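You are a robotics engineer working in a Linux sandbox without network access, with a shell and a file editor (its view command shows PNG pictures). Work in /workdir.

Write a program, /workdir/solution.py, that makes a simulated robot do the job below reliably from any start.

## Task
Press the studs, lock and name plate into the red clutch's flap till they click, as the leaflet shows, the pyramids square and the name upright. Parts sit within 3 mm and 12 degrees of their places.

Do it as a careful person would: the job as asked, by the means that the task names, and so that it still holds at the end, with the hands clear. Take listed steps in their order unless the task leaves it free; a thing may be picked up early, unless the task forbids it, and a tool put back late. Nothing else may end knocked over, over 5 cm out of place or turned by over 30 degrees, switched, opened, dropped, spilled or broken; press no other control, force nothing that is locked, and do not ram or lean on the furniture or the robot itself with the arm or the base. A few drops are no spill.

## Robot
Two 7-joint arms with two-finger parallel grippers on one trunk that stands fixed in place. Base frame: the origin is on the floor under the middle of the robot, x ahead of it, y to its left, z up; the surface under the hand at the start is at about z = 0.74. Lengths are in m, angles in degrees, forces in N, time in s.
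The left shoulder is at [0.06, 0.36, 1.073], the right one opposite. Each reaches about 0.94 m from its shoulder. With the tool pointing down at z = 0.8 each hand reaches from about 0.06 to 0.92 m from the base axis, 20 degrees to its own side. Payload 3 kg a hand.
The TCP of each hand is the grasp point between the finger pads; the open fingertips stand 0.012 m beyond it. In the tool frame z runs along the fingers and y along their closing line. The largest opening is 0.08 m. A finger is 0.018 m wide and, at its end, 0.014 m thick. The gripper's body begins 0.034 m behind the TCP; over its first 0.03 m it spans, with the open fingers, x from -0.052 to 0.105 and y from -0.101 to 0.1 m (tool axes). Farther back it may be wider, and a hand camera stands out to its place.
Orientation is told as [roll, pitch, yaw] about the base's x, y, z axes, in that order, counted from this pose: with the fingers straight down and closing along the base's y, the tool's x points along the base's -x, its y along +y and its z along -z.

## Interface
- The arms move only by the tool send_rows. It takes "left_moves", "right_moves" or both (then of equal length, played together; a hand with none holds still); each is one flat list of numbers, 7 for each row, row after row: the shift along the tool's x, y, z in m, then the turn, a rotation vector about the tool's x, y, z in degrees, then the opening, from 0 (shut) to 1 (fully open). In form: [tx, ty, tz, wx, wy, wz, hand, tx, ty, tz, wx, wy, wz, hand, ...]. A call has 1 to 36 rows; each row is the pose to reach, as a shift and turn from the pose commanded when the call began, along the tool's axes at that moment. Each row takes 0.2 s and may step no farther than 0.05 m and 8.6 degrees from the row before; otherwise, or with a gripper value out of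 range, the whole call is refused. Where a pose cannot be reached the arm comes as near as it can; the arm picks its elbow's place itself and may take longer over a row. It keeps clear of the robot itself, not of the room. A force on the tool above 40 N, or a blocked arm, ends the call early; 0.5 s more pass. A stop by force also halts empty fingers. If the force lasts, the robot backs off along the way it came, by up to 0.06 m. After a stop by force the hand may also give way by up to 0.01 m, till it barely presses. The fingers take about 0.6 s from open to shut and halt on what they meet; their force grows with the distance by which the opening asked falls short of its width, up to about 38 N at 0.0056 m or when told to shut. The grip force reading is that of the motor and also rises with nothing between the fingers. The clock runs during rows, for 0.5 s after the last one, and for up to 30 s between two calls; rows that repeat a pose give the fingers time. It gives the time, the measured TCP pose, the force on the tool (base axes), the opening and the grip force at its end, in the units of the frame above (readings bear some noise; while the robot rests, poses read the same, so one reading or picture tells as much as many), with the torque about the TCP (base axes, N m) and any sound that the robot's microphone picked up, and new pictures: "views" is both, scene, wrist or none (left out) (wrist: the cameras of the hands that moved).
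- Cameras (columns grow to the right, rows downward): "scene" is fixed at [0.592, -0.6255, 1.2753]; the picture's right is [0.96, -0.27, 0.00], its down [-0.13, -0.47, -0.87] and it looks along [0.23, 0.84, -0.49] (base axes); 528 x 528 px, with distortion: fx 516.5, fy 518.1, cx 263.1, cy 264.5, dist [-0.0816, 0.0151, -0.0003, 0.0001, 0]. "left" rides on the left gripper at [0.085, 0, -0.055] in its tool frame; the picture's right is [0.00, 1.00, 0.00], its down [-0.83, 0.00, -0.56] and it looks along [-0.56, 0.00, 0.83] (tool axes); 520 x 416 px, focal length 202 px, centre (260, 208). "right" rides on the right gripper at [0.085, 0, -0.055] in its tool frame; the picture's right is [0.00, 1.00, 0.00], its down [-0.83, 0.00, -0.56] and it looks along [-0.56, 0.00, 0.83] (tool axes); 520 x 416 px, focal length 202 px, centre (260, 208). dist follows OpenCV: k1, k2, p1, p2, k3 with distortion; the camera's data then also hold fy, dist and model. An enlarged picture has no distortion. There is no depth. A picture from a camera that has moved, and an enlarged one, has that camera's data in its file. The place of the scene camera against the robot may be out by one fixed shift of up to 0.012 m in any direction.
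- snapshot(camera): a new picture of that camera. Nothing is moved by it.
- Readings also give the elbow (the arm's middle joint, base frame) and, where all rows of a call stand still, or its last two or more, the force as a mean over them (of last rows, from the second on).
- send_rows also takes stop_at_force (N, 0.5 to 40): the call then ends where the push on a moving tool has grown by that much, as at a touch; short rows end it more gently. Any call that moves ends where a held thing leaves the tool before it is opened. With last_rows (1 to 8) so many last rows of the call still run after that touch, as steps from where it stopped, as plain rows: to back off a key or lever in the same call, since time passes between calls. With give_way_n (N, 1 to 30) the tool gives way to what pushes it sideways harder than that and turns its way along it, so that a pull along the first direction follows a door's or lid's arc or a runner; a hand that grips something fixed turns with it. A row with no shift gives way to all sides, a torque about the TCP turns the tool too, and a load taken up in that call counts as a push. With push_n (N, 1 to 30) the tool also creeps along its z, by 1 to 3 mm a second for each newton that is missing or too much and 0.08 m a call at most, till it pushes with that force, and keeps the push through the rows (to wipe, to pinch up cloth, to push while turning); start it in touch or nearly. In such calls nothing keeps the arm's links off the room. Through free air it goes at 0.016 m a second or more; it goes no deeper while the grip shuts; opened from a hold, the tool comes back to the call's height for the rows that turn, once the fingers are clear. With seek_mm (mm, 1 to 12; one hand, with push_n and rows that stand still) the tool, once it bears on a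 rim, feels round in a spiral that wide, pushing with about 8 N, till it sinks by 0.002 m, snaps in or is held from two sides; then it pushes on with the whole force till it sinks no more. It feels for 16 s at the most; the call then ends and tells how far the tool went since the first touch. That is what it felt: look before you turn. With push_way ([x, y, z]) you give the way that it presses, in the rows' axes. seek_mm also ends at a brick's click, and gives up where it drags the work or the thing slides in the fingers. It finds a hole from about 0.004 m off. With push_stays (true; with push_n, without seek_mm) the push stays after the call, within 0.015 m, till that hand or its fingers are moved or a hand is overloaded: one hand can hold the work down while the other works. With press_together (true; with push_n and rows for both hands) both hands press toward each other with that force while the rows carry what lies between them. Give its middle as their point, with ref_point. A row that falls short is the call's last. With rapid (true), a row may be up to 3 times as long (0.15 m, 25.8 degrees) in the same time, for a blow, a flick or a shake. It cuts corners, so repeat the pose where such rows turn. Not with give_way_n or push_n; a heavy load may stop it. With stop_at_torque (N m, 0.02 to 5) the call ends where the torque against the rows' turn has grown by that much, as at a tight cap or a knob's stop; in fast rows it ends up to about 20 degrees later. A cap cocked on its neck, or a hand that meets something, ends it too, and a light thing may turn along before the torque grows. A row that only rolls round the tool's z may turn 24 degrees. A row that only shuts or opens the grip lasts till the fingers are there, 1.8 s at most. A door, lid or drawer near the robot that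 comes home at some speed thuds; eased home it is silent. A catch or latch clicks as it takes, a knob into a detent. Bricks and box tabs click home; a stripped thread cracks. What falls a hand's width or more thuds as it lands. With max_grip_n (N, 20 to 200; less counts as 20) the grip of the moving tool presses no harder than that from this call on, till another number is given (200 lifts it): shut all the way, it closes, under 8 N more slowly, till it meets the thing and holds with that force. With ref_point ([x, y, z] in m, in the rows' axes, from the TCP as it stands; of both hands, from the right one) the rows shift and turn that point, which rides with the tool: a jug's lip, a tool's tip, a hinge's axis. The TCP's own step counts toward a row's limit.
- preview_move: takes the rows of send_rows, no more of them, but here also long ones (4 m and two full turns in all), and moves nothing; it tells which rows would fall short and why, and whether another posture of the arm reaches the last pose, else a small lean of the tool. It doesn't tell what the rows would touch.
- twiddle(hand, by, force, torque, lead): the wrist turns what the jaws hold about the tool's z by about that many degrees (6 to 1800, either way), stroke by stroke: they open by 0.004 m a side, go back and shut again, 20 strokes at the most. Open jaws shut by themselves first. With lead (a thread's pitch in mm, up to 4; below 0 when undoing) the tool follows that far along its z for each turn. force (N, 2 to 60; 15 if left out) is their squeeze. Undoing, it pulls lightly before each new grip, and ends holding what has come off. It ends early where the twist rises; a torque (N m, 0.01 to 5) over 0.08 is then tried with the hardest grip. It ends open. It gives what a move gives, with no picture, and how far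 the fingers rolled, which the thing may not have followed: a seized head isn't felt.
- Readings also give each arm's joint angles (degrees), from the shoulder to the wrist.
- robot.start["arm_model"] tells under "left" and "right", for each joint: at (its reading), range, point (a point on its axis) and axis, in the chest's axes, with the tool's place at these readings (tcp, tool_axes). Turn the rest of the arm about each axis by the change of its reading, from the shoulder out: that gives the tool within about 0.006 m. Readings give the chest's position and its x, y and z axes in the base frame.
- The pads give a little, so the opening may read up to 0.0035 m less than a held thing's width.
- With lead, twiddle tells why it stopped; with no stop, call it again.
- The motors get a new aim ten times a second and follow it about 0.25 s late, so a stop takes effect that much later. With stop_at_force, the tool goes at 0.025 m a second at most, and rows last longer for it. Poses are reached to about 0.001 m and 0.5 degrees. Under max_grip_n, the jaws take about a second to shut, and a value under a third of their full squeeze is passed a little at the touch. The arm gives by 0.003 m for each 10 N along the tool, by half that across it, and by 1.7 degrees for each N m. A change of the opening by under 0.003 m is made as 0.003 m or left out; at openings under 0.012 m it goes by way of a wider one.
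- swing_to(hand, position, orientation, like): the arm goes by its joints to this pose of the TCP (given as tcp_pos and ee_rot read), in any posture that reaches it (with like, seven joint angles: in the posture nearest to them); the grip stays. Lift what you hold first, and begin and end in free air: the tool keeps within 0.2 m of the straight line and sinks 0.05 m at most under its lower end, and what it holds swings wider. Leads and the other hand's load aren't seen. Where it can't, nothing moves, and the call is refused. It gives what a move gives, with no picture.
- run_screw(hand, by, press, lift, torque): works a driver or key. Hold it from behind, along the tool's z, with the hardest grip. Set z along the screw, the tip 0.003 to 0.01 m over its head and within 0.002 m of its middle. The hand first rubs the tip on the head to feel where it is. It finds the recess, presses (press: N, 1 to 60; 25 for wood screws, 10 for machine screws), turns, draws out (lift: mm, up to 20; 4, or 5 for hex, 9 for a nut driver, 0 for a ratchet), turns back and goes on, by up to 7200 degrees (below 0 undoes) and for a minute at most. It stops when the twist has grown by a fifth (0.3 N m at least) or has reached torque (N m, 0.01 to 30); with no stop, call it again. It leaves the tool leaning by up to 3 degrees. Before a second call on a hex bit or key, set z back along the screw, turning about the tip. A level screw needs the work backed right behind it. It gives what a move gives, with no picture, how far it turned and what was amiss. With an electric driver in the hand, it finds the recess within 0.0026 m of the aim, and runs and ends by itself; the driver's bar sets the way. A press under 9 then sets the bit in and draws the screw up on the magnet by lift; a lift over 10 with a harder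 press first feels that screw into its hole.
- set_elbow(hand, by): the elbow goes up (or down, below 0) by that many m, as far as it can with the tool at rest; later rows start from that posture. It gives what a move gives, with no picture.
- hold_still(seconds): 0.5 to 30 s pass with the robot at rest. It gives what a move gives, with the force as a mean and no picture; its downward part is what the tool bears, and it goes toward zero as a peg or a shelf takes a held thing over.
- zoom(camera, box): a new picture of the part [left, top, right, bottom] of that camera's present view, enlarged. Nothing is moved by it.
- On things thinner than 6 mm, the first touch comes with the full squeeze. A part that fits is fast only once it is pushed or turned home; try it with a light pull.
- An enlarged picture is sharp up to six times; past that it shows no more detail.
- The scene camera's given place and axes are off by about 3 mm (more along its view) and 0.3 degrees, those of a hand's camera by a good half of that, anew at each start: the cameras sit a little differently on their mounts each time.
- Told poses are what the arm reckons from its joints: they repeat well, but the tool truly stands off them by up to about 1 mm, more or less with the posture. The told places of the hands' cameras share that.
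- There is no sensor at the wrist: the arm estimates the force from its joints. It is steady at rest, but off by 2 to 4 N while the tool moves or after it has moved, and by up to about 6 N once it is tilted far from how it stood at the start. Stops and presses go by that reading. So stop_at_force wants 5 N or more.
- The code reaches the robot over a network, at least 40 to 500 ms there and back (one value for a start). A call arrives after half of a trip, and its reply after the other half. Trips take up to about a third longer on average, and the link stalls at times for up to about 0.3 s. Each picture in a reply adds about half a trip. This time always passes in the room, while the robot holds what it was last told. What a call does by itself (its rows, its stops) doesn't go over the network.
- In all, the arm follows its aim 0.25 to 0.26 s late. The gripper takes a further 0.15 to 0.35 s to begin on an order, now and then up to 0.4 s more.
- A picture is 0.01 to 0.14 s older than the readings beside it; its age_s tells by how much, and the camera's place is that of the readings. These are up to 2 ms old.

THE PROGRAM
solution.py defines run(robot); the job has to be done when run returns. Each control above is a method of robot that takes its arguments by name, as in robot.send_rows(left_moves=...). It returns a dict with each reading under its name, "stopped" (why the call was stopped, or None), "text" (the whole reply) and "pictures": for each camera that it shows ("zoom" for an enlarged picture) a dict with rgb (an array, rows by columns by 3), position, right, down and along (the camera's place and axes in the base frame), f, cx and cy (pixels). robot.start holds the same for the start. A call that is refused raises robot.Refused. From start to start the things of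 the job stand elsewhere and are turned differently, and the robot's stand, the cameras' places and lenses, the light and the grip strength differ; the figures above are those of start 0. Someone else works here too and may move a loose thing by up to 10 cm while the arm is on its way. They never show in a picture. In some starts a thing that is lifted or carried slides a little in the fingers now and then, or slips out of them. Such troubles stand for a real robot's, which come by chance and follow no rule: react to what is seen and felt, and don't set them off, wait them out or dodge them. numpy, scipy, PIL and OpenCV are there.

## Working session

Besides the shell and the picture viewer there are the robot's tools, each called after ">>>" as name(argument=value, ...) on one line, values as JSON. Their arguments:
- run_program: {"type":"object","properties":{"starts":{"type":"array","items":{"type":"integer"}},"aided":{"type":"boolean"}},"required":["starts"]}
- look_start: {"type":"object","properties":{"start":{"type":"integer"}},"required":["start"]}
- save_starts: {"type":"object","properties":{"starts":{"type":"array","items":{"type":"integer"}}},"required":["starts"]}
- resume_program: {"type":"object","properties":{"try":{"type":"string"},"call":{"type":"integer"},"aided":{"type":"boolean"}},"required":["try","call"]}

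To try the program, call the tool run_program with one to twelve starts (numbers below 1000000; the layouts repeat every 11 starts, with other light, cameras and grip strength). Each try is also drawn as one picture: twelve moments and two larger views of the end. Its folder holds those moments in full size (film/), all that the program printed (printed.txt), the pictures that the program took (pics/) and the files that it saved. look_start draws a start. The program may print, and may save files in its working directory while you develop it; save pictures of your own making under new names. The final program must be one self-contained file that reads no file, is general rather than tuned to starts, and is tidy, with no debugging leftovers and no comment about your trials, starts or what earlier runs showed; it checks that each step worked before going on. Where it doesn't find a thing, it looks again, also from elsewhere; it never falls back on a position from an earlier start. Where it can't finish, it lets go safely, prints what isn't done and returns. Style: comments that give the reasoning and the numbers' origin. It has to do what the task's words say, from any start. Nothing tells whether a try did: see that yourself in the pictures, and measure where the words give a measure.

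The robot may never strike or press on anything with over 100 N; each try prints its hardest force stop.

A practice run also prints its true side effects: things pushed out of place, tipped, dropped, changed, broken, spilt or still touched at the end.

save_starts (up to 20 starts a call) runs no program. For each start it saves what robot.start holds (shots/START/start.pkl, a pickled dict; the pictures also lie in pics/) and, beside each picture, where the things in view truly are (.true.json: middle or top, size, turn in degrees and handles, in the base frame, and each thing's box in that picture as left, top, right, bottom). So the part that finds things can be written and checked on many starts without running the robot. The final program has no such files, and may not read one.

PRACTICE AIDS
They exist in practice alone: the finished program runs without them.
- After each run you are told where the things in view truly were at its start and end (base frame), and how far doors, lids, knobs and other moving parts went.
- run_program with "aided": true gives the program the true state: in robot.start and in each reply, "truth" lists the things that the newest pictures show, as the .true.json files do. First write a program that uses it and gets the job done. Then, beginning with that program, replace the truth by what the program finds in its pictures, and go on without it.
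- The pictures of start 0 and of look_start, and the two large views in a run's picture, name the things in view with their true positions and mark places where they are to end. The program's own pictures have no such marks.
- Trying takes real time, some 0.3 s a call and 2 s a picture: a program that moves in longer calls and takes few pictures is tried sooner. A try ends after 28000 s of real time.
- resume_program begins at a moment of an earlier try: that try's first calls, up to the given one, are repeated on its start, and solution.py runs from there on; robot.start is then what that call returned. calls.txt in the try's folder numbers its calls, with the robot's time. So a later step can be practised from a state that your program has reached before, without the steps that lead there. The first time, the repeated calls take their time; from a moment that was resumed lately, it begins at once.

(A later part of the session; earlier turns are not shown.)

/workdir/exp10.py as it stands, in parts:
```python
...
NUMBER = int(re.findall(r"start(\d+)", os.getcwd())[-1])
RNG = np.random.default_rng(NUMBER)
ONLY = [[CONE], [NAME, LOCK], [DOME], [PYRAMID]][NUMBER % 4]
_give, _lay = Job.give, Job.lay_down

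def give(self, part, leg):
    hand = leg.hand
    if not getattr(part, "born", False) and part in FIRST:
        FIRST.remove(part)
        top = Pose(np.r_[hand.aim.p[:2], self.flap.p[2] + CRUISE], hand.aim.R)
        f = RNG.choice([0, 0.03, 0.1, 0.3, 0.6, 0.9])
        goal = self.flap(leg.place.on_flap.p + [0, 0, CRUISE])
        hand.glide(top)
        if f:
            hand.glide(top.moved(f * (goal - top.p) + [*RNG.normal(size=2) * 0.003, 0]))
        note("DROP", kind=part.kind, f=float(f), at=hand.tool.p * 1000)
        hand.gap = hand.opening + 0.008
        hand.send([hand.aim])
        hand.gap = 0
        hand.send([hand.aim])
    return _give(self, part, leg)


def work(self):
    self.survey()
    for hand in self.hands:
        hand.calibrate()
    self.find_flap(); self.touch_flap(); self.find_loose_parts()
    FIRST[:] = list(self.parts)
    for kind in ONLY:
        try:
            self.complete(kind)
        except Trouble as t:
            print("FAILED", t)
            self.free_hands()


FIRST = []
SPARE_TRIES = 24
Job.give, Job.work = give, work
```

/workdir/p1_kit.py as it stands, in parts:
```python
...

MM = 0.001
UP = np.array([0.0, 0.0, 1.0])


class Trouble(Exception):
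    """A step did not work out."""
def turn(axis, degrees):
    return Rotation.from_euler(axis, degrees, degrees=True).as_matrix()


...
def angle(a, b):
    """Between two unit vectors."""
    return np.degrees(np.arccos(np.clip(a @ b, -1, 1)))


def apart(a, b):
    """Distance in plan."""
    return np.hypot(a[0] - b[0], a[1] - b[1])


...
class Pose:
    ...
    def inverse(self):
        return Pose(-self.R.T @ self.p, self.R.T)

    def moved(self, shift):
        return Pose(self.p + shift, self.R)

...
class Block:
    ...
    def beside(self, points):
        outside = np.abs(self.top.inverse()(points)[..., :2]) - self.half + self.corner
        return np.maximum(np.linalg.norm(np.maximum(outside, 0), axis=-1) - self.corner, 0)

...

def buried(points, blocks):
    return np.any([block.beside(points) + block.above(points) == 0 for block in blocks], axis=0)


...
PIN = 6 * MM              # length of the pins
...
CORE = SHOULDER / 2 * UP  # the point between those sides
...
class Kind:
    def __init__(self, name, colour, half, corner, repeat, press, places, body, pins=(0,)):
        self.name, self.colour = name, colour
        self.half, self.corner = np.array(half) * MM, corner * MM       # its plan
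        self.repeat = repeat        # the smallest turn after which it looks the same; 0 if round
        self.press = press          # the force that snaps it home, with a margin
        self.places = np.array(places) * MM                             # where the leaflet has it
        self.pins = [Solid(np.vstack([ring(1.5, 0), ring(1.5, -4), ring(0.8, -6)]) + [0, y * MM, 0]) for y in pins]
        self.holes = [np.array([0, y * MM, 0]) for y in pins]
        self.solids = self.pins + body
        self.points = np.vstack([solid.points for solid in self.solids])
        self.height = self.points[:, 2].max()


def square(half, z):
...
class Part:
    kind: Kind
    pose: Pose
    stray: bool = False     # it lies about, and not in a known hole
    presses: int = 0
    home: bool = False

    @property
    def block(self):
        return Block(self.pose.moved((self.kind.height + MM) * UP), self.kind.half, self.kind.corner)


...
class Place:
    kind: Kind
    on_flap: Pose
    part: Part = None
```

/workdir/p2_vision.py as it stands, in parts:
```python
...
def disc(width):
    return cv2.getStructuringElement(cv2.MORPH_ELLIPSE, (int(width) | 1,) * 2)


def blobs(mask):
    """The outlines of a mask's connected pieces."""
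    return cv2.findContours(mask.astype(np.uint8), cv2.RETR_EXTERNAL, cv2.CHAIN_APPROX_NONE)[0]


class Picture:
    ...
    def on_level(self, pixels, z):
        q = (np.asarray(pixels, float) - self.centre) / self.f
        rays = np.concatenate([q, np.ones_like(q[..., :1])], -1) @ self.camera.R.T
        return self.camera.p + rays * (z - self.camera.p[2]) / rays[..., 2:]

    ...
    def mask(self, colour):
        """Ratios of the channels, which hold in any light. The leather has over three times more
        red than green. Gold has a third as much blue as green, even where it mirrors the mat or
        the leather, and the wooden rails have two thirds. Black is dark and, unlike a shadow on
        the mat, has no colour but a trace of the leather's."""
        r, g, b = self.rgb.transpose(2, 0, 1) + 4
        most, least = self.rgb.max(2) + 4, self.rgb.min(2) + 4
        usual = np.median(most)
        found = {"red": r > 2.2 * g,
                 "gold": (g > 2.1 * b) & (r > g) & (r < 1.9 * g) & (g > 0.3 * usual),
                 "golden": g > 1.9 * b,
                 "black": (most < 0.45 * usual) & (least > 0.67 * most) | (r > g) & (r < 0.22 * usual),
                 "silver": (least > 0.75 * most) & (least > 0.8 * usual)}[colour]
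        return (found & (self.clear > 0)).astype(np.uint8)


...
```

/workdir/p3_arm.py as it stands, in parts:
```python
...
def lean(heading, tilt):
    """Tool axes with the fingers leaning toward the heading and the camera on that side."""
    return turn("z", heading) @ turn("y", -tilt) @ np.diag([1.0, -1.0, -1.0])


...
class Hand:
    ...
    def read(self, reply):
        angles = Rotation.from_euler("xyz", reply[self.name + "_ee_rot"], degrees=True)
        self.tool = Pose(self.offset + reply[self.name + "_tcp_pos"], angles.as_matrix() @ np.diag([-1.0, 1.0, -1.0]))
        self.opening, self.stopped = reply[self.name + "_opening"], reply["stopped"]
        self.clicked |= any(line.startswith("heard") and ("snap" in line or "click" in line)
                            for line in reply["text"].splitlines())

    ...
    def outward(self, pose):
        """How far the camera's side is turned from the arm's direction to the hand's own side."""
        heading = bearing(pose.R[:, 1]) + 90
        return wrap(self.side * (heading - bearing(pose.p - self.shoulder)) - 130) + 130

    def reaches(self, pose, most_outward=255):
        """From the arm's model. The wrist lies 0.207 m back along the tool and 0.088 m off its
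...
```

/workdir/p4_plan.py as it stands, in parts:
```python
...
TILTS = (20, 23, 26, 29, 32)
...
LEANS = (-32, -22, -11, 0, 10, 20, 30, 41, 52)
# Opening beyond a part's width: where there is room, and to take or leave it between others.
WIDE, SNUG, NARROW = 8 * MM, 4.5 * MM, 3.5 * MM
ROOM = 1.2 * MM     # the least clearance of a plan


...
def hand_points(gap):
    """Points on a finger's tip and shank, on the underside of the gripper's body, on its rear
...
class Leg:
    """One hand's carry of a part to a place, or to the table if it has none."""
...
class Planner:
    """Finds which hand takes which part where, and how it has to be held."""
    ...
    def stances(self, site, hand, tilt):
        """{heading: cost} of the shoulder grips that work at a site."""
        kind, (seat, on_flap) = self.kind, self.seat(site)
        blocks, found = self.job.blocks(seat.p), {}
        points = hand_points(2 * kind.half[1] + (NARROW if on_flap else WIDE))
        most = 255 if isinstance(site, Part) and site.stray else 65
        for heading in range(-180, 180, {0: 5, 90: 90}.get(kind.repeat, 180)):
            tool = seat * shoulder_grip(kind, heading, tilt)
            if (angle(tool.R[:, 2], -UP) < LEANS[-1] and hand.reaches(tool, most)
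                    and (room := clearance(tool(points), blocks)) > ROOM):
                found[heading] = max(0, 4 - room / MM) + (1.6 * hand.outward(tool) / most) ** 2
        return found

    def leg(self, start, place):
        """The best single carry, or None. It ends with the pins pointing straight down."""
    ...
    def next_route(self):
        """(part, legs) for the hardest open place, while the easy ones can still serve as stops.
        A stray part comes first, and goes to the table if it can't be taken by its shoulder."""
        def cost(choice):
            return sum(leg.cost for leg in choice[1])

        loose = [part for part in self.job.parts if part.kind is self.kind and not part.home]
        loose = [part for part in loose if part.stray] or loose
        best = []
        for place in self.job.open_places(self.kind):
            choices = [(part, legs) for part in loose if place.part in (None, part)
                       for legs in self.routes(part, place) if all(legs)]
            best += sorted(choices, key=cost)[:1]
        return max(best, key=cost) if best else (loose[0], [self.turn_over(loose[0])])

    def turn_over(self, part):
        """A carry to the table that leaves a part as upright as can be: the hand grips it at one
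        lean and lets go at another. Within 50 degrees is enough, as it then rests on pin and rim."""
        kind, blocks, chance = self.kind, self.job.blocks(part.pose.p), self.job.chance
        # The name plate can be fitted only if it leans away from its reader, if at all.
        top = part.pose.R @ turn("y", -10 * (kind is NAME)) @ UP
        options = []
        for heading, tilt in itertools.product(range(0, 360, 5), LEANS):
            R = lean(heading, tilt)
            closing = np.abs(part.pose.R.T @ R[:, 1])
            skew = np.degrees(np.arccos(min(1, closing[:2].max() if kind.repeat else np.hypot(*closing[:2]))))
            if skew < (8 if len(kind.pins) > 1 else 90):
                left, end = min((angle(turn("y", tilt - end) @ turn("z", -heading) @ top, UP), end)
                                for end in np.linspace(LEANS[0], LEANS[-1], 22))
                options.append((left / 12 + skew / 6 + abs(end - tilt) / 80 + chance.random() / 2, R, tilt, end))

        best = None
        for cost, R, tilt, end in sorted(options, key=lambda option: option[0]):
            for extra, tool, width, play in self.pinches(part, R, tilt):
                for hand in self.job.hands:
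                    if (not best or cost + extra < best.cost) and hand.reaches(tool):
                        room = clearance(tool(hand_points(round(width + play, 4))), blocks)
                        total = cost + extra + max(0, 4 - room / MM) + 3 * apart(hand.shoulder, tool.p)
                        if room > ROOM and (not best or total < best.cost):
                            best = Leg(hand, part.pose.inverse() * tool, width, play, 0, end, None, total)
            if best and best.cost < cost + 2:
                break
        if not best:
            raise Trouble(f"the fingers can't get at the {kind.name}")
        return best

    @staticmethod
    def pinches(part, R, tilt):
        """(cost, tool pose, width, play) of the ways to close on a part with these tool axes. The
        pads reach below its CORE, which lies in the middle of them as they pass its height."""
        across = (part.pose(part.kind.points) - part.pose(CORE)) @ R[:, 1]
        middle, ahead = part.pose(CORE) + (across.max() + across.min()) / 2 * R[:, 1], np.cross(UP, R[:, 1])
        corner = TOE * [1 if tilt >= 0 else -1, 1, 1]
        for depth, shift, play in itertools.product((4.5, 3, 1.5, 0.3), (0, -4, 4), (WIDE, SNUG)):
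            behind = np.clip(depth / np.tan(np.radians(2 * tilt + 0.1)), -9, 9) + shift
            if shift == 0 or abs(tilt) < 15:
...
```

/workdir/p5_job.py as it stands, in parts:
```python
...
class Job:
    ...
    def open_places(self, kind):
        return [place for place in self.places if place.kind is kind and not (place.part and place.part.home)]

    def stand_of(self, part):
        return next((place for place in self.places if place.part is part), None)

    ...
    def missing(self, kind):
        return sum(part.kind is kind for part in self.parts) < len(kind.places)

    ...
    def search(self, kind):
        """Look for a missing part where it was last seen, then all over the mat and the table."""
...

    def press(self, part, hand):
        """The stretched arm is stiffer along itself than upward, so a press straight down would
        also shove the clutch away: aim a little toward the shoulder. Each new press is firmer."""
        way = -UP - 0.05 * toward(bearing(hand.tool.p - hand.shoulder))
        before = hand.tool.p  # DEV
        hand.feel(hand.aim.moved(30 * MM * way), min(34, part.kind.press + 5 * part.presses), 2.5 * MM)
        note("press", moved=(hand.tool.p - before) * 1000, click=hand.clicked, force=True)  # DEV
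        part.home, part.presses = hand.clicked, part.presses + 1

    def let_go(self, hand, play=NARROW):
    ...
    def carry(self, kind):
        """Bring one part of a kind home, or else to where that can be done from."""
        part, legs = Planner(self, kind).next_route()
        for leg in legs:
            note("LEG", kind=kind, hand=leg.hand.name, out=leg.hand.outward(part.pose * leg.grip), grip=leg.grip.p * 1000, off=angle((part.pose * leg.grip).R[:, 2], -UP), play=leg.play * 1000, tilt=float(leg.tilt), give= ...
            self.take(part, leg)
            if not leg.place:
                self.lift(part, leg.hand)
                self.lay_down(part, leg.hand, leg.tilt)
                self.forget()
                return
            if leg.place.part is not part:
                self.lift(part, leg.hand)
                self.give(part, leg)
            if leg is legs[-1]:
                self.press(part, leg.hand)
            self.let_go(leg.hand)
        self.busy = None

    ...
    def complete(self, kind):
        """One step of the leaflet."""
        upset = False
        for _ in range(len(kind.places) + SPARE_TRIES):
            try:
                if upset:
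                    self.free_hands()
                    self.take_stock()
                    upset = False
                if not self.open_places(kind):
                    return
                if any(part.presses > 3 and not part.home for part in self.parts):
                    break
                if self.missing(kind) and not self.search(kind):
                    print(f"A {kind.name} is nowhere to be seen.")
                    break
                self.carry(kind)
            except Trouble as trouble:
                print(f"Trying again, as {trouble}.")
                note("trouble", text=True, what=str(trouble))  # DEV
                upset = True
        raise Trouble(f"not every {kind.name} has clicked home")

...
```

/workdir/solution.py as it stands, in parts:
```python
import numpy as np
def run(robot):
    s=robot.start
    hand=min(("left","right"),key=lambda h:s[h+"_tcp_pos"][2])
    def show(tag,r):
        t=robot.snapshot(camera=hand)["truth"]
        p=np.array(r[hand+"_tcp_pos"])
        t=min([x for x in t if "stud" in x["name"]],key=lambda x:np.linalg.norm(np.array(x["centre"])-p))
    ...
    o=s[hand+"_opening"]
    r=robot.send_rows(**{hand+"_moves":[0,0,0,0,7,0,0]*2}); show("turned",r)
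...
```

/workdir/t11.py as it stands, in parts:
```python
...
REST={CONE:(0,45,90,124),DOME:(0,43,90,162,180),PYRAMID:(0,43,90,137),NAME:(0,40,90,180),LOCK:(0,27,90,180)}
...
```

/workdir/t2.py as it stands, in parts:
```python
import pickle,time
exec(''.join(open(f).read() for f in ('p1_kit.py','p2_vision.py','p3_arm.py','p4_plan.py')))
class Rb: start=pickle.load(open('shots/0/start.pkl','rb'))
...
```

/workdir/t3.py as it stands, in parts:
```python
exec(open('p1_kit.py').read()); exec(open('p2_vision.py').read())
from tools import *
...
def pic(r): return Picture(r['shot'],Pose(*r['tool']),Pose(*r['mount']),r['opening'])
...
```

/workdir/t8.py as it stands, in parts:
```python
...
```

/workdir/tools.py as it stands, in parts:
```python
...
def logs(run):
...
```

```bash
cd /workdir && python3 - <<'E'
import re
def sub(f,a,b,n=1):
    s=open(f).read(); assert s.count(a)>=1,(f,a); open(f,'w').write(s.replace(a,b) if n==0 else s.replace(a,b,n))
# kit
sub('p1_kit.py','''def buried(points, blocks):''','''def shortfall(points, blocks, room):
    """How far the points have to rise to be so far from the blocks, as `clearance` counts."""
    return max(np.where(block.beside(points) < room, block.top.p[2] + ROOM / 3 - points[..., 2], 0).max()
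               for block in blocks).clip(0)


def buried(points, blocks):''')
sub('p1_kit.py','''        self.height = self.points[:, 2].max()
''','''        self.height = self.points[:, 2].max()
        self.rest = np.degrees(np.arctan(PIN / (self.half[0] - 0.8 * MM)))   # its tilt on pin and rim
''')
s=open('p4_plan.py').read()
i=s.index('    def turn_over')
s=s[:i]+'''    def turn_over(self, part):
        """A carry to the table that rights a part: the hand grips it at one lean and lets go at
        another. The aim is 3 degrees beyond its resting tilt, for it tumbles if it lands pin first.
        The name plate has to lean away from its reader, or the hand would have to lean too far."""
        kind, blocks = self.kind, self.job.blocks(part.pose.p)
        ups = np.array([part.pose.R @ turn("yz", [-kind.rest - 3, yaw]) @ UP for yaw in range(0, 360, kind.repeat or 4)])
        ends = np.arange(LEANS[0], LEANS[-1] + 1, 2)
        verticals = np.array([lean(0, end)[2] for end in ends])
        options = []
        for heading, tilt, roll in itertools.product(range(0, 360, 5), LEANS, ROLLS):
            R = lean(heading, tilt) @ turn("x", roll)
            closing = np.abs(part.pose.R.T @ R[:, 1])
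            skew = np.degrees(np.arccos(min(1, closing[:2].max() if kind.repeat else np.hypot(*closing[:2]))))
            if skew < (25 if len(kind.pins) > 1 else 90) and angle(R[:, 2], -UP) < LEANS[-1] + 2:
                costs = np.degrees(np.arccos((ups @ R @ verticals.T).max(0).clip(-1, 1))) / 5 + abs(ends - tilt) / 80
                cost = costs.min() + skew / 4 + abs(roll) / 6 + self.job.chance.random() / 2
                options.append((cost, R, ends[costs.argmin()]))

        best = None
        for cost, R, end in sorted(options, key=lambda option: option[0]):
            if best and best.cost < cost + 2:
                break
            if not any(hand.reaches(Pose(part.pose(CORE) - 5 * MM * R[:, 2], R)) for hand in self.job.hands):
                continue
            for extra, grip, width, play in self.pinches(part, R, blocks):
                # The fingers may meet the table first; the less the part then falls, the better.
                upward = lean(0, end)[2]
                fall = (grip.inverse()(kind.points) @ upward).min() - (hand_points(0.02) @ upward).min()
                for hand in self.job.hands:
                    total = cost + extra + max(0, fall / MM / 3) + 3 * apart(hand.shoulder, part.pose.p)
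                    if (not best or total < best.cost) and hand.reaches(part.pose * grip):
                        best = Leg(hand, grip, width, play, 0, end, None, total)
        return best

    @staticmethod
    def pinches(part, R, blocks):
        """(cost, grip, width, play) of the ways to close on a part with these tool axes: each as
        deep as the things round it allow, with the part's CORE inside the pads' edges."""
        core = part.pose(CORE)
        across = (part.pose(part.kind.points) - core) @ R[:, 1]
        width = round(np.ptp(across), 4)
        for x, (play, room, cost) in itertools.product((0, -3, 3, -6, 6), ((WIDE, 3 * MM, 0), (SNUG, ROOM, 3))):
            tool = Pose(core - R @ [x * MM, -(across.max() + across.min()) / 2, TOE[2] - 4.5 * MM], R)
            tool = tool.moved(shortfall(tool(hand_points(width + play)), blocks, room) * UP)
            inside = (np.abs(TOE) - np.abs(tool.inverse()(core)))[::2].min() / MM
            if inside > 0:
                yield cost + max(0, 3.5 - inside) ** 2 / 2, part.pose.inverse() * tool, width, play
'''
s=s.replace('''# Opening beyond a part's width''','''# Next to the clutch the jaws have to close along its wall; then the lean for reach is a roll.
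ROLLS = (0, -12, 12, -22, 22)
# Opening beyond a part's width''')
s=s.replace('''ROOM = 1.2 * MM     # the least clearance of a plan
''','')
open('p4_plan.py','w').write(s)
sub('p1_kit.py','''MM = 0.001
''','''MM = 0.001
ROOM = 1.2 * MM     # the least clearance of a planned pose: about the arm's error
''')
E
cat t11.py; sed -n 1,60p t10.py
```

```text
exec(open('t10.py').read().split("if __name__")[0])
from multiprocessing import Pool
REST={CONE:(0,45,90,124),DOME:(0,43,90,162,180),PYRAMID:(0,43,90,137),NAME:(0,40,90,180),LOCK:(0,27,90,180)}
def rest(job,kind,xy,R):
    pose=Pose(np.r_[xy,0.9],R); pts=pose(kind.points)
    B=job.blocks(pose.p)
    tops=np.max([np.where(b.beside(pts)==0,b.top.p[2],0) for b in B],0)
    return pose.moved(-(pts[:,2]-tops).min()*UP), np.ptp(tops)
def one(seed):
    rng=np.random.default_rng(seed); yc=rng.choice([.122,.022,-.028]); job=world(yc)
    n=rng.integers(13); seq=[k for k in STEPS for _ in k.places]
    for k in seq[:n]: step(job,k)
    kind=seq[n]; part,legs=Planner(job,kind).next_route(); job.parts.remove(part)
    while True:
        f=rng.choice([0,0,0,.3,.6,1]); xy=(part.pose.p*(1-f)+f*job.flap(legs[0].place.on_flap.p))[:2]+rng.normal(size=2)*0.018
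        T=rng.choice(REST[kind]); yaw=rng.uniform(0,360) if len(kind.pins)==1 else rng.normal()*25
        pose,uneven=rest(job,kind,xy,turn('z',yaw)@turn('y',T*rng.choice([-1,1])))
        if uneven==0 and pose.p[2]<0.803 and all(apart(p.pose.p,xy)>0.017+p.kind.half[1]/2 for p in job.parts): break
    out=f"{seed} yc {yc} {kind.name:12s} at {(pose.p-job.flap.p)*1000} tilt {T} yaw {wrap(yaw):.0f}:"; t=time.time()
    for i in range(6):
        p=Part(kind,pose,stray=True); job.parts.append(p)
        try: _,legs=Planner(job,kind).next_route()
        except Trouble as e: out+=" STUCK"; break
        l=legs[0]; tool=pose*l.grip
        if l.place: out+=f" -> {l.hand.name[0]} out {l.hand.outward(tool):.0f} off {angle(tool.R[:,2],-UP):.0f} legs {len(legs)} OK"; break
        job.parts.remove(p); spot=job.flap(CLEARING)
        R=lean(bearing(spot-l.hand.shoulder)+70*l.hand.side,l.tilt)@l.grip.R.T
        t2=angle(R[:,2],UP); 
        out+=f" [{l.hand.name[0]} out {l.hand.outward(tool):.0f} {np.degrees(np.arcsin(-tool.R[2,0]))*-1:.0f}>{l.tilt:.0f} left {t2:.0f} c{l.cost:.1f}]"
        new=min(REST[kind],key=lambda r:abs(r-t2)-(15 if r==REST[kind][1] else 0))
        ax=np.cross(UP,R[:,2]); ax/=np.linalg.norm(ax)+1e-9
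        R=spin(ax*(new-t2))@R
        if kind is PYRAMID and new: R=turn('z',bearing(R[:,2]))@turn('y',new)
        pose,_=rest(job,kind,spot[:2],R)
    else: out+=" LOOP"
    return out+f" ({time.time()-t:.0f}s)"
if __name__=='__main__':
    for o in Pool(2).map(one,range(int(sys.argv[1]),int(sys.argv[2]))): print(o)
import re,pickle,time,sys
exec("\n".join(l for f in ('p1_kit','p2_vision','p3_arm','p4_plan','p5_job') for l in open(f+'.py').read().split("\n") if not l.endswith('# DEV')))
np.set_printoptions(precision=1,suppress=True,linewidth=200)
class R0: start=pickle.load(open('shots/0/start.pkl','rb'))
def world(yc):
    job=Job(R0); job.flap=level([.795,yc,.7908]); z=.7643
    job.parts=[Part(PYRAMID,level([.771,yc+y,z])) for y in (.166,.212,.258,.304)]+[Part(DOME,level([.771,yc-y,z])) for y in (.166,.212,.258,.304)]
    job.parts+=[Part(CONE,level([.851,yc+y,z])) for y in (.179,.225,.271)]+[Part(LOCK,level([.851,yc-.189,z])),Part(NAME,level([.851,yc-.275,z]))]
    return job
def step(job,kind,show=False):
    t=time.time(); part,legs=Planner(job,kind).next_route()
    if show: print(f"{kind.name:12s} {time.time()-t:.1f}s",part.pose.p*1000,[(l.hand.name,l.tilt,round(bearing(l.grip.R[:,0])),l.heading,l.place and (l.place.on_flap.p[:2]*1000).tolist(),round(float(l.cost),1)) for l in legs])
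    place=legs[-1].place; place.part=part; part.home=True; part.pose=job.flap*place.on_flap; part.stray=False
if __name__=='__main__':
    for yc in (.122,.022,-.028):
        job=world(yc); print(yc)
        for kind in STEPS:
            for _ in kind.places: step(job,kind,True)
```

```bash
cd /workdir && python3 - <<'E'
s=open('t11.py').read()
s=s.replace('''        try: _,legs=Planner(job,kind).next_route()
        except Trouble as e: out+=" STUCK"; break
''','''        _,legs=Planner(job,kind).next_route()
        if not legs[0]: out+=" STUCK"; break
''')
s=s.replace("        T=rng.choice(REST[kind]);","        if seed>=1000: xy=job.flap([rng.uniform(-.06,.07),np.sign(part.pose.p[1]-yc)*rng.uniform(.105,.14),0])[:2]\n        T=rng.choice(REST[kind]);")
s=s.replace('left {t2:.0f}','roll {np.degrees(np.arcsin(tool.R[2,1])):.0f} x,d {(l.grip.inverse()(CORE)[::2]*[1000,-1000]+[0,12])} left {t2:.0f}')
open('t11.py','w').write(s)
E
time python3 t11.py 1000 1040 | cut -c1-250
```

```text
1000 yc 0.122 dome stud    at [   8.7 -111.7  -28.1] tilt 162 yaw 101: [r out 131 -22>52 roll 0 x,d [-5.4  2.9] left 90 c17.9] [l out 4 0>46 roll -0 x,d [-6.   4.5] left 44 c2.9] -> l out 69 off 20 legs 1 OK (2s)
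1001 yc -0.028 dome stud    at [ -42.8 -139.4  -31.6] tilt 90 yaw 91: [r out 106 10>-32 roll 0 x,d [3.  4.5] left 48 c3.7] -> l out 180 off 20 legs 1 OK (1s)
1002 yc 0.022 turn lock    at [ -16.2 -124.4  -33.3] tilt 27 yaw 25: [r out 103 -32>-32 roll 10 x,d [8.4 0.7] left 18 c17.3] -> l out 107 off 8 legs 1 OK (2s)
1003 yc 0.122 cone stud    at [ 37.8 130.3 -34.1] tilt 45 yaw 123: -> l out 130 off 22 legs 1 OK (0s)
1004 yc -0.028 cone stud    at [ 20.7 134.3 -33. ] tilt 0 yaw 45: -> l out -31 off 23 legs 1 OK (0s)
1005 yc 0.022 cone stud    at [ 48.5 139.2 -30.4] tilt 124 yaw 58: [l out 79 -0>52 roll 12 x,d [-3.   1.6] left 73 c12.5] -> r out -1 off 19 legs 1 OK (1s)
1006 yc 0.022 turn lock    at [  52.2 -132.   -33.3] tilt 27 yaw 30: [r out 77 0>0 roll -12 x,d [-3.   1.3] left 15 c14.1] -> l out 89 off 47 legs 1 OK (2s)
1007 yc 0.122 cone stud    at [ 16.5 136.3 -30.4] tilt 124 yaw 162: [l out 168 -11>52 roll 0 x,d [-5.9  4. ] left 61 c9.7] -> l out 69 off 19 legs 1 OK (1s)
1008 yc 0.022 cone stud    at [ 67.8 134.5 -30.4] tilt 124 yaw 144: [l out 144 -22>52 roll -0 x,d [-2.2  2.6] left 52 c7.9] -> r out -14 off 19 legs 1 OK (1s)
1009 yc -0.028 cone stud    at [ 47.4 126.3 -34.1] tilt 45 yaw -158: [l out 128 -22>-30 roll -0 x,d [-2.1  2.2] left 46 c15.2] -> l out -10 off 19 legs 1 OK (3s)
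1010 yc -0.028 cone stud    at [ 50.3 131.1 -32.1] tilt 90 yaw 147: [l out -32 20>52 roll 0 x,d [5.  1.8] left 60 c16.3] -> r out -21 off 22 legs 1 OK (2s)
1011 yc 0.122 name plate   at [  68.9 -136.3  -34. ] tilt 180 yaw 19: STUCK (0s)
1012 yc -0.028 name plate   at [   4.2 -128.3  -34. ] tilt 180 yaw -39: [r out 121 -22>52 roll 0 x,d [7.2 1.5] left 106 c28.7] [r out 51 -22>52 roll -11 x,d [-0.   4.5] left 21 c15.2] -> r out 144 off 15 legs 1 OK (1s)
1013 yc 0.122 pyramid stud at [ 17.4 112.8 -30.1] tilt 137 yaw -103: STUCK (7s)
1014 yc 0.022 dome stud    at [   6.5 -113.2  -31.6] tilt 90 yaw -56: [r out 100 -11>-32 roll 0 x,d [-5.9  4.2] left 71 c18.1] -> l out 205 off 20 legs 1 OK (4s)
1015 yc 0.022 turn lock    at [ -41.3 -133.7  -27.1] tilt 90 yaw -14: STUCK (2s)
1016 yc 0.022 cone stud    at [ -6.1 121.9 -34.1] tilt 45 yaw -23: [l out 131 -11>-14 roll -0 x,d [-5.8  3.5] left 47 c9.9] -> l out 108 off 19 legs 1 OK (3s)
1017 yc -0.028 pyramid stud at [-20.7 136.2 -33. ] tilt 0 yaw 118: [l out 134 -22>24 roll 0 x,d [0.3 3.7] left 46 c4.3] -> l out 251 off 20 legs 1 OK (0s)
1018 yc -0.028 dome stud    at [   8.7 -128.7  -31.6] tilt 90 yaw 104: [r out 90 10>-32 roll 0 x,d [-3.3  2.7] left 48 c4.6] -> l out 178 off 20 legs 1 OK (1s)
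1019 yc 0.022 cone stud    at [-32.4 129.7 -34.1] tilt 45 yaw 97: [l out 111 -0>-2 roll 0 x,d [-0.   4.5] left 47 c2.7] -> r out -3 off 22 legs 1 OK (1s)
1020 yc -0.028 dome stud    at [ -48.5 -120.2  -34. ] tilt 43 yaw 176: [r out 87 -11>-8 roll -0 x,d [-3.   4.2] left 44 c12.3] -> r out 188 off 20 legs 1 OK (7s)
1021 yc 0.122 turn lock    at [ -37.3 -138.3  -33. ] tilt 0 yaw -19: [r out 132 0>0 roll 0 x,d [6.  4.5] left 0 c9.8] -> l out 82 off 20 legs 1 OK (1s)
1022 yc -0.028 cone stud    at [  6.8 131.  -30.4] tilt 124 yaw -76: [l out 124 0>-32 roll -0 x,d [3.  4.5] left 92 c12.3] [l out 72 52>10 roll -0 x,d [-3.8  3.9] left 48 c3.4] -> r out 184 off 19 legs 1 OK (1s)
1023 yc 0.122 turn lock    at [  38.6 -133.8  -33.3] tilt 27 yaw 12: [r out 119 -22>-22 roll -11 x,d [7.7 0.5] left 16 c18.1] -> l out 104 off 47 legs 1 OK (1s)
1024 yc 0.022 turn lock    at [  34.4 -132.9  -27.1] tilt 90 yaw -26: [r out 52 0>52 roll -12 x,d [-6.   3.1] left 41 c12.7] -> l out -8 off 11 legs 1 OK (0s)
1025 yc -0.028 pyramid stud at [-25.1 127.5 -32. ] tilt 90 yaw -125: [l out 255 20>-22 roll -0 x,d [-0.2  3.8] left 48 c3.3] -> l out 250 off 20 legs 1 OK (0s)
1026 yc 0.022 cone stud    at [ 14.1 122.2 -32.1] tilt 90 yaw 156: [l out 136 -22>36 roll 0 x,d [-2.2  2.5] left 47 c13.0] -> l out 124 off 19 legs 1 OK (2s)
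1027 yc 0.022 cone stud    at [ 57.8 139.7 -32.1] tilt 90 yaw 129: [l out 144 -11>32 roll 0 x,d [0.1 4.1] left 47 c3.8] -> r out -1 off 22 legs 1 OK (1s)
1028 yc 0.022 pyramid stud at [ 48.9 121.6 -34.1] tilt 43 yaw -5: [l out 110 -22>-22 roll -0 x,d [-2.1  2.4] left 43 c15.0] -> l out 149 off 20 legs 1 OK (2s)
1029 yc 0.022 pyramid stud at [-12.1 122.2 -30.1] tilt 137 yaw -167: [l out 91 -32>52 roll 0 x,d [1.  2.8] left 76 c23.5] [l out 33 -22>20 roll 0 x,d [0.4 3.6] left 48 c2.9] -> l out 68 off 20 legs 1 OK (2s)
1030 yc 0.022 name plate   at [   9.5 -130.9  -33. ] tilt 0 yaw -7: [r out 113 -22>-22 roll 0 x,d [-0.   4.5] left 0 c11.5] -> l out 86 off 20 legs 1 OK (1s)
1031 yc -0.028 pyramid stud at [-34.2 129.8 -30.1] tilt 137 yaw 20: [l out 250 20>52 roll -0 x,d [5.1 1.9] left 108 c25.3] [r out 22 0>42 roll -0 x,d [-3.   4.5] left 48 c3.5] -> r out 66 off 20 legs 1 OK (5s)
1032 yc 0.022 pyramid stud at [ 18.2 117.6 -33. ] tilt 0 yaw 12: [l out 121 -11>36 roll 0 x,d [-3.   4.5] left 47 c4.2] -> l out 251 off 20 legs 1 OK (0s)
1033 yc 0.022 pyramid stud at [ 12.2 136.  -30.1] tilt 137 yaw -142: [l out 240 -0>52 roll -0 x,d [6.  4.5] left 85 c15.0] [l out 62 -32>10 roll 0 x,d [3.2 4.2] left 48 c3.4] -> l out 72 off 20 legs 1 OK (1s)
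1034 yc 0.022 pyramid stud at [ 58.  138.4 -32. ] tilt 90 yaw -48: [l out 139 -11>32 roll -0 x,d [-2.7  3.2] left 47 c6.0] -> l out 79 off 20 legs 1 OK (0s)
1035 yc 0.122 turn lock    at [  44.9 -137.7  -33.3] tilt 27 yaw 12: STUCK (1s)
1036 yc 0.022 name plate   at [  32.4 -130.2  -34. ] tilt 180 yaw 43: STUCK (2s)
1037 yc 0.022 turn lock    at [  15.3 -131.5  -33.3] tilt 27 yaw -7: [r out 118 -22>-22 roll -11 x,d [7.4 1.1] left 16 c14.7] -> l out 92 off 47 legs 1 OK (2s)
1038 yc 0.022 turn lock    at [  12.4 -126.8  -33. ] tilt 0 yaw -18: [r out 129 0>0 roll 0 x,d [-3.   4.5] left 0 c9.2] -> r out -22 off 20 legs 1 OK (1s)
1039 yc 0.022 pyramid stud at [ 55.1 128.4 -34.1] tilt 43 yaw -122: [l out 60 20>16 roll 0 x,d [-6.6  2.8] left 47 c7.2] -> l out 81 off 20 legs 1 OK (0s)
real	1m3.630s
user	2m3.303s
sys	0m0.241s
```

```bash
cd /workdir && cat > ed.py <<'E'
def sub(f,a,b):
    s=open(f).read(); assert s.count(a)==1,(f,s.count(a),a); open(f,'w').write(s.replace(a,b))
E
python3 - <<'E'
from ed import sub
sub('p4_plan.py','''                costs = np.degrees(np.arccos((ups @ R @ verticals.T).max(0).clip(-1, 1))) / 5 + abs(ends - tilt) / 80
''','''                miss = np.degrees(np.arccos((ups @ R @ verticals.T).max(0).clip(-1, 1)))
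                costs = np.minimum(miss, 15) / 5 + miss / 15 + abs(ends - tilt) / 80
''')
sub('p4_plan.py','''                found[heading] = max(0, 4 - room / MM) + (1.6 * hand.outward(tool) / most) ** 2
''','''                found[heading] = (max(0, 4 - room / MM) + (1.6 * hand.outward(tool) / most) ** 2
                                  + max(0, angle(tool.R[:, 2], -UP) - TILTS[-1]) / 10)
''')
sub('p4_plan.py','''        loose = [part for part in self.job.parts if part.kind is self.kind and not part.home]
        loose = [part for part in loose if part.stray] or loose
''','''        loose = self.job.loose(self.kind)
        loose = [part for part in loose if part.stray] or loose
''')
sub('p1_kit.py','''    presses: int = 0
    home: bool = False
''','''    stuck: bool = False     # the fingers can't get at it
    home: bool = False
''')
sub('p1_kit.py','''    part: Part = None
''','''    part: Part = None
    presses: int = 0
''')
sub('p5_job.py','''    def stand_of(self, part):''','''    def loose(self, kind):
        return [part for part in self.parts if part.kind is kind and not (part.home or part.stuck)]

    def stand_of(self, part):''')
sub('p5_job.py','''    def press(self, part, hand):''','''    def press(self, place, hand):''')
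sub('p5_job.py','''min(34, part.kind.press + 5 * part.presses), 2.5 * MM)''','''min(34, place.kind.press + 5 * place.presses), 2.5 * MM)''')
sub('p5_job.py','''        part.home, part.presses = hand.clicked, part.presses + 1
''','''        place.part.home, place.presses, self.last_seen = hand.clicked, place.presses + 1, place.part.pose.p
        if not hand.clicked:    # it may stand askew beside its hole
            raise Trouble(f"the {place.kind.name} did not click")
''')
sub('p5_job.py','''        part, legs = Planner(self, kind).next_route()
''','''        part, legs = Planner(self, kind).next_route()
        if not all(legs):
            part.stuck = True
            print(f"The fingers can't get at the {kind.name} at {part.pose.p.round(3)}.")
            return
''')
sub('p5_job.py','''self.press(part, leg.hand)''','''self.press(leg.place, leg.hand)''')
sub('p5_job.py','''                if any(part.presses > 3 and not part.home for part in self.parts):
                    break
                if self.missing(kind) and not self.search(kind):
                    print(f"A {kind.name} is nowhere to be seen.")
                    break
''','''                if self.missing(kind) and not self.search(kind):
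                    print(f"A {kind.name} is nowhere to be seen.")
                if not self.loose(kind) or any(place.presses > 4 for place in self.open_places(kind)):
                    break
''')
E
cat > t14.py <<'E'
exec(open('t3.py').read().split("def cases")[0])
import glob,os
# colour statistics of gold parts vs. everything else in 'search' pictures
rows=[]
for run in sorted(glob.glob('runs/024_*'))+sorted(glob.glob('runs/023_*')):
    L=[r for r in logs(os.path.basename(run)) if r['tag'] in('search','rails')][:6]
    for r in L:
        p=pic(r); R,G,B=p.rgb.transpose(2,0,1)+4; usual=np.median(p.rgb.max(2)+4)
        pale=(G>2.3*usual)&(G>1.4*B)&(R>G)&(G*G>1.12*R*B)
        for name,m in (('a',(G>2*usual)&(R>G)&(G/B>1.25*(R/G)**2)),):
            m=cv2.morphologyEx((m&(p.clear>0)).astype(np.uint8),cv2.MORPH_OPEN,disc(3))
            known=[t for t in r['truth'] if t['name'] in('pyramid stud','turn lock','name plate')]
            for b in blobs(m):
                q=p.on_level(b[:,0].mean(0)+.5,.765)
                d=min([apart(q,t['centre']) for t in known] or [1])
                if d>0.04: rows.append((os.path.basename(run),r['call'],q.round(3),len(b)))
print(len(rows)); print(*rows[:30],sep='\n')
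E
python3 t14.py
```

```text
0
```

```bash
cd /workdir && python3 - <<'E'
from ed import sub
sub('p2_vision.py','''        the leather, and the wooden rails have two thirds. Black is dark and, unlike a shadow on
        the mat, has no colour but a trace of the leather's."""''','''        the leather, and the wooden rails have two thirds; where gold mirrors a lamp it is paler,
        but far brighter and yellower than wood. Black is dark and, unlike a shadow on the mat,
        has no colour but a trace of the leather's."""''')
sub('p2_vision.py','''        found = {"red": r > 2.2 * g,
                 "gold": (g > 2.1 * b) & (r > g) & (r < 1.9 * g) & (g > 0.3 * usual),
                 "golden": g > 1.9 * b,
''','''        glare = (g > 2 * usual) & (r > g) & (g / b > 1.25 * (r / g) ** 2)
        found = {"red": r > 2.2 * g,
                 "gold": (g > 2.1 * b) & (r > g) & (r < 1.9 * g) & (g > 0.3 * usual) | glare,
                 "golden": (g > 1.9 * b) | glare,
''')
E
cat t4.py | head -30; (time python3 t4.py 2>&1 | cut -c1-150 | tail -12); python3 t8.py 2>&1 | tail -8 | cut -c1-200
```

```text
exec(open('t3.py').read().split("if __name__")[0])
import sys,time
from multiprocessing import Pool
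np.set_printoptions(precision=1,suppress=True,linewidth=200)
def boxmid(kind):
    return np.array([0,0,(kind.height-PIN)/2])
def one(a):
    run,rs=a; kind=KIND[rs[0]['kind']]; c=np.array(rs[0]['centre']); flap=Pose(*rs[0]['flap'])
    others={tuple(t['centre']):t for r in rs for t in r['truth'] if t['name'] in KIND and np.linalg.norm(np.array(t['centre'])-c)>0.002}.values()
    blocks=[Block(flap*level(np.array(b[:3])*MM),np.array(b[3:])*MM) for b in BOARD]
    blocks+=[Block(level([*t['centre'][:2],t['foot_top_z'][1]]),(0.009,0.009),0.009) for t in others if apart(t['centre'],c)>0.016]
    t0=time.time()
    rng=np.random.default_rng(0)
    P=[pic(r) for r in rs]
    pose,q=fit_lying(P,kind,c+rng.uniform(-2,2,3)*MM,blocks)
    tilt=np.degrees(np.arccos(pose.R[2,2]))
    line=f"{run} {kind.name:12s} true tilt {rs[0]['tilt']:4d} yaw {rs[0]['yaw']:5.0f} | tilt {tilt:6.1f} yaw {wrap(pose.yaw):6.1f} err {(pose(boxmid(kind))-c)*1000} q {q:.2f} t {time.time()-t0:.1f}"
    ims=[]
    for p in P:
        s=Sight(p,kind,c,blocks)
        im=np.clip((s.rgb/255)**.7*255,0,255).astype(np.uint8); k=240/s.size
        im=cv2.resize(im,None,fx=k,fy=k,interpolation=cv2.INTER_CUBIC)[:240,:240].copy()
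        for solid in kind.solids: cv2.polylines(im,[cv2.convexHull((16*((s.project(pose(solid.points))+.5)*k-.5)).astype(np.int32))],True,(0,255,255),1,cv2.LINE_AA,4)
        ims.append(im)
    return line,ims
if __name__=='__main__':
    cv2.setNumThreads(1)
    A=[(run,rs) for run,rs in cases() if any(rs[0]['kind'].startswith(x) for x in sys.argv[1:])]
    A.sort(key=lambda a:(a[1][0]['kind'],a[1][0]['tilt']))
    R=Pool(2).map(one,A)
Traceback (most recent call last):
  File "/workdir/t4.py", line 32, in <module>
    mont([i for _,ims in R for i in ims],12,'v/fit.png',0.65)
    ~~~~^^^^^^^^^^^^^^^^^^^^^^^^^^^^^^^^^^^^^^^^^^^^^^^^^^^^^
  File "/workdir/tools.py", line 16, in mont
    h=max(i.shape[0] for i in ims); w=max(i.shape[1] for i in ims); rows=-(-len(ims)//cols)
ValueError: max() iterable argument is empty
    for o in Pool(2).map(one,[p.split('/')[-1] for p in sorted(glob.glob('runs/011_start*'))]): print('\n'.join(o))
             ~~~~~~~~~~~^^^^^^^^^^^^^^^^^^^^^^^^^^^^^^^^^^^^^^^^^^^^^^^^^^^^^^^^^^^^^^^^^^^^^^
    return self._map_async(func, iterable, mapstar, chunksize).get()
           ~~~~~~~~~~~~~~~~~~~~~~~~~~~~~~~~~~~~~~~~~~~~~~~~~~~~~~~^^
    raise self._value
TypeError: cannot unpack non-iterable Part object
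real	0m1.143s
user	0m1.189s
sys	0m0.114s
```

```bash
cd /workdir && python3 t4.py name turn pyr 2>&1 | cut -c1-130 | tail -32; cat t8.py
```

```text
/workdir/t4.py:21: RuntimeWarning: invalid value encountered in power
  im=np.clip((s.rgb/255)**.7*255,0,255).astype(np.uint8); k=240/s.size
/workdir/t4.py:21: RuntimeWarning: invalid value encountered in cast
  im=np.clip((s.rgb/255)**.7*255,0,255).astype(np.uint8); k=240/s.size
/workdir/t4.py:21: RuntimeWarning: invalid value encountered in power
  im=np.clip((s.rgb/255)**.7*255,0,255).astype(np.uint8); k=240/s.size
/workdir/t4.py:21: RuntimeWarning: invalid value encountered in cast
  im=np.clip((s.rgb/255)**.7*255,0,255).astype(np.uint8); k=240/s.size
018_start6 name plate   true tilt    0 yaw   -90 | tilt    0.0 yaw   -0.0 err [ 0.5 -0.1  0.2] q 3.00 t 31.4
019_start4 name plate   true tilt    0 yaw   -90 | tilt    0.0 yaw   -0.1 err [ 0.3 -1.   0.6] q 2.91 t 28.7
020_start9 name plate   true tilt    0 yaw   -90 | tilt    0.0 yaw   -0.1 err [0.5 0.6 0. ] q 3.10 t 26.4
017_start2 name plate   true tilt   90 yaw   -80 | tilt   90.7 yaw -170.1 err [ 0.5 -0.1  1.1] q 1.37 t 32.0
017_start2 pyramid stud true tilt    0 yaw   -90 | tilt    0.0 yaw    0.3 err [1. 1. 1.] q 2.26 t 8.4
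017_start2 pyramid stud true tilt    0 yaw   -90 | tilt    0.0 yaw    0.2 err [-0.1  1.6  0.5] q 2.28 t 13.1
019_start4 pyramid stud true tilt    0 yaw   -90 | tilt    0.0 yaw   -0.0 err [-0.4  0.2  0.7] q 2.24 t 9.5
019_start4 pyramid stud true tilt    0 yaw   -90 | tilt    0.0 yaw    0.4 err [0.1 0.3 0.5] q 2.13 t 10.6
019_start4 pyramid stud true tilt    0 yaw   -90 | tilt    0.0 yaw   -0.2 err [0.  0.3 0.3] q 2.42 t 11.7
020_start9 pyramid stud true tilt    0 yaw   -91 | tilt    0.0 yaw    0.2 err [0.5 0.2 0.9] q 2.27 t 8.3
020_start9 pyramid stud true tilt    0 yaw   -90 | tilt    0.0 yaw   -0.0 err [ 0.6 -0.1  0.7] q 2.26 t 8.3
020_start9 pyramid stud true tilt    0 yaw   -90 | tilt    0.0 yaw   -0.1 err [ 1.  -0.2  0.6] q 2.30 t 9.2
017_start2 pyramid stud true tilt   43 yaw   -95 | tilt   40.6 yaw   86.6 err [0.6 1.3 0.7] q 1.89 t 7.7
018_start6 pyramid stud true tilt   43 yaw   -79 | tilt   42.6 yaw   11.6 err [0.4 0.2 2. ] q 1.38 t 8.5
018_start6 pyramid stud true tilt   43 yaw   -94 | tilt   40.2 yaw   86.5 err [ 0.1 -0.1  1.3] q 1.88 t 8.7
018_start6 pyramid stud true tilt   43 yaw   -85 | tilt   43.3 yaw -175.4 err [0.6 0.4 0.7] q 1.43 t 8.4
018_start6 pyramid stud true tilt   44 yaw   -90 | tilt   44.9 yaw  -90.2 err [ 0.4 -0.   1.2] q 2.07 t 8.5
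019_start4 pyramid stud true tilt  136 yaw   -90 | tilt  136.0 yaw    0.5 err [0.  0.1 0.5] q 2.11 t 11.1
017_start2 pyramid stud true tilt  137 yaw   103 | tilt  137.1 yaw  103.6 err [ 0.   1.3 -0.7] q 1.69 t 8.2
020_start9 pyramid stud true tilt  137 yaw    90 | tilt  136.7 yaw   90.3 err [ 0.8 -0.6  0.9] q 1.80 t 8.7
017_start2 turn lock    true tilt    0 yaw   -90 | tilt    0.0 yaw  180.0 err [0.7 0.4 0.7] q 3.50 t 30.4
018_start6 turn lock    true tilt    0 yaw   -90 | tilt    0.0 yaw    0.0 err [0.7 0.5 0.8] q 3.33 t 28.2
020_start9 turn lock    true tilt   27 yaw   -90 | tilt   28.5 yaw    0.1 err [ 0.1  0.1 -0.3] q 2.85 t 16.3
019_start4 turn lock    true tilt  180 yaw    90 | tilt  178.7 yaw   -0.2 err [ 1.2 -1.   0.6] q 3.53 t 17.8
exec(open('t3.py').read().split("if __name__")[0])
import glob,time
from multiprocessing import Pool
np.set_printoptions(precision=1,suppress=True,linewidth=200)
def one(run):
    out=[]
    for r in logs(run):
        if r['tag']!='rails': continue
        t0=time.time()
        F=find_parts(pic(r),0.7643)
        line=f"{run} {time.time()-t0:.1f}s"
        for part,fit in F:
            T=[t for t in r['truth'] if t['name']==part.kind.name]
            t=min(T,key=lambda t:apart(t['centre'],part.pose.p)) if T else None
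            e=apart(t['centre'],part.pose.p)*1000 if t else 999
            line+=f" | {part.kind.name[:4]} {fit:.1f} e{e:.1f} y{wrap(part.pose.yaw):.0f}"
        out.append(line)
    return out
if __name__=='__main__':
    cv2.setNumThreads(1)
    for o in Pool(2).map(one,[p.split('/')[-1] for p in sorted(glob.glob('runs/011_start*'))]): print('\n'.join(o))
```

```bash
cd /workdir && python3 - <<'E'
from ed import sub
sub('exp10.py','''ONLY = [[CONE], [NAME, LOCK], [DOME], [PYRAMID]][NUMBER % 4]
''','''ONLY = [[CONE], [NAME, LOCK], [DOME], [PYRAMID]][NUMBER % 4] if NUMBER < 200 else STEPS
''')
sub('exp10.py','''    FIRST[:] = list(self.parts)
''','''    FIRST[:] = [part for part in self.parts if NUMBER < 200 or RNG.random() < 0.3]
''')
sub('exp10.py','''SPARE_TRIES = 24''','''SPARE_TRIES = 24 if NUMBER < 200 else SPARE_TRIES''')
sub('exp10.py','''        f = RNG.choice([0, 0.03, 0.1, 0.3, 0.6, 0.9])
''','''        f = RNG.choice([0, 0.03, 0.1, 0.3, 0.6, 0.9]) if NUMBER < 8 else RNG.random() ** 1.5
''')
E
cat p[1-9]_*.py devtail.py exp10.py > solution.py; python3 -m py_compile solution.py
```

```text
(no output)
```

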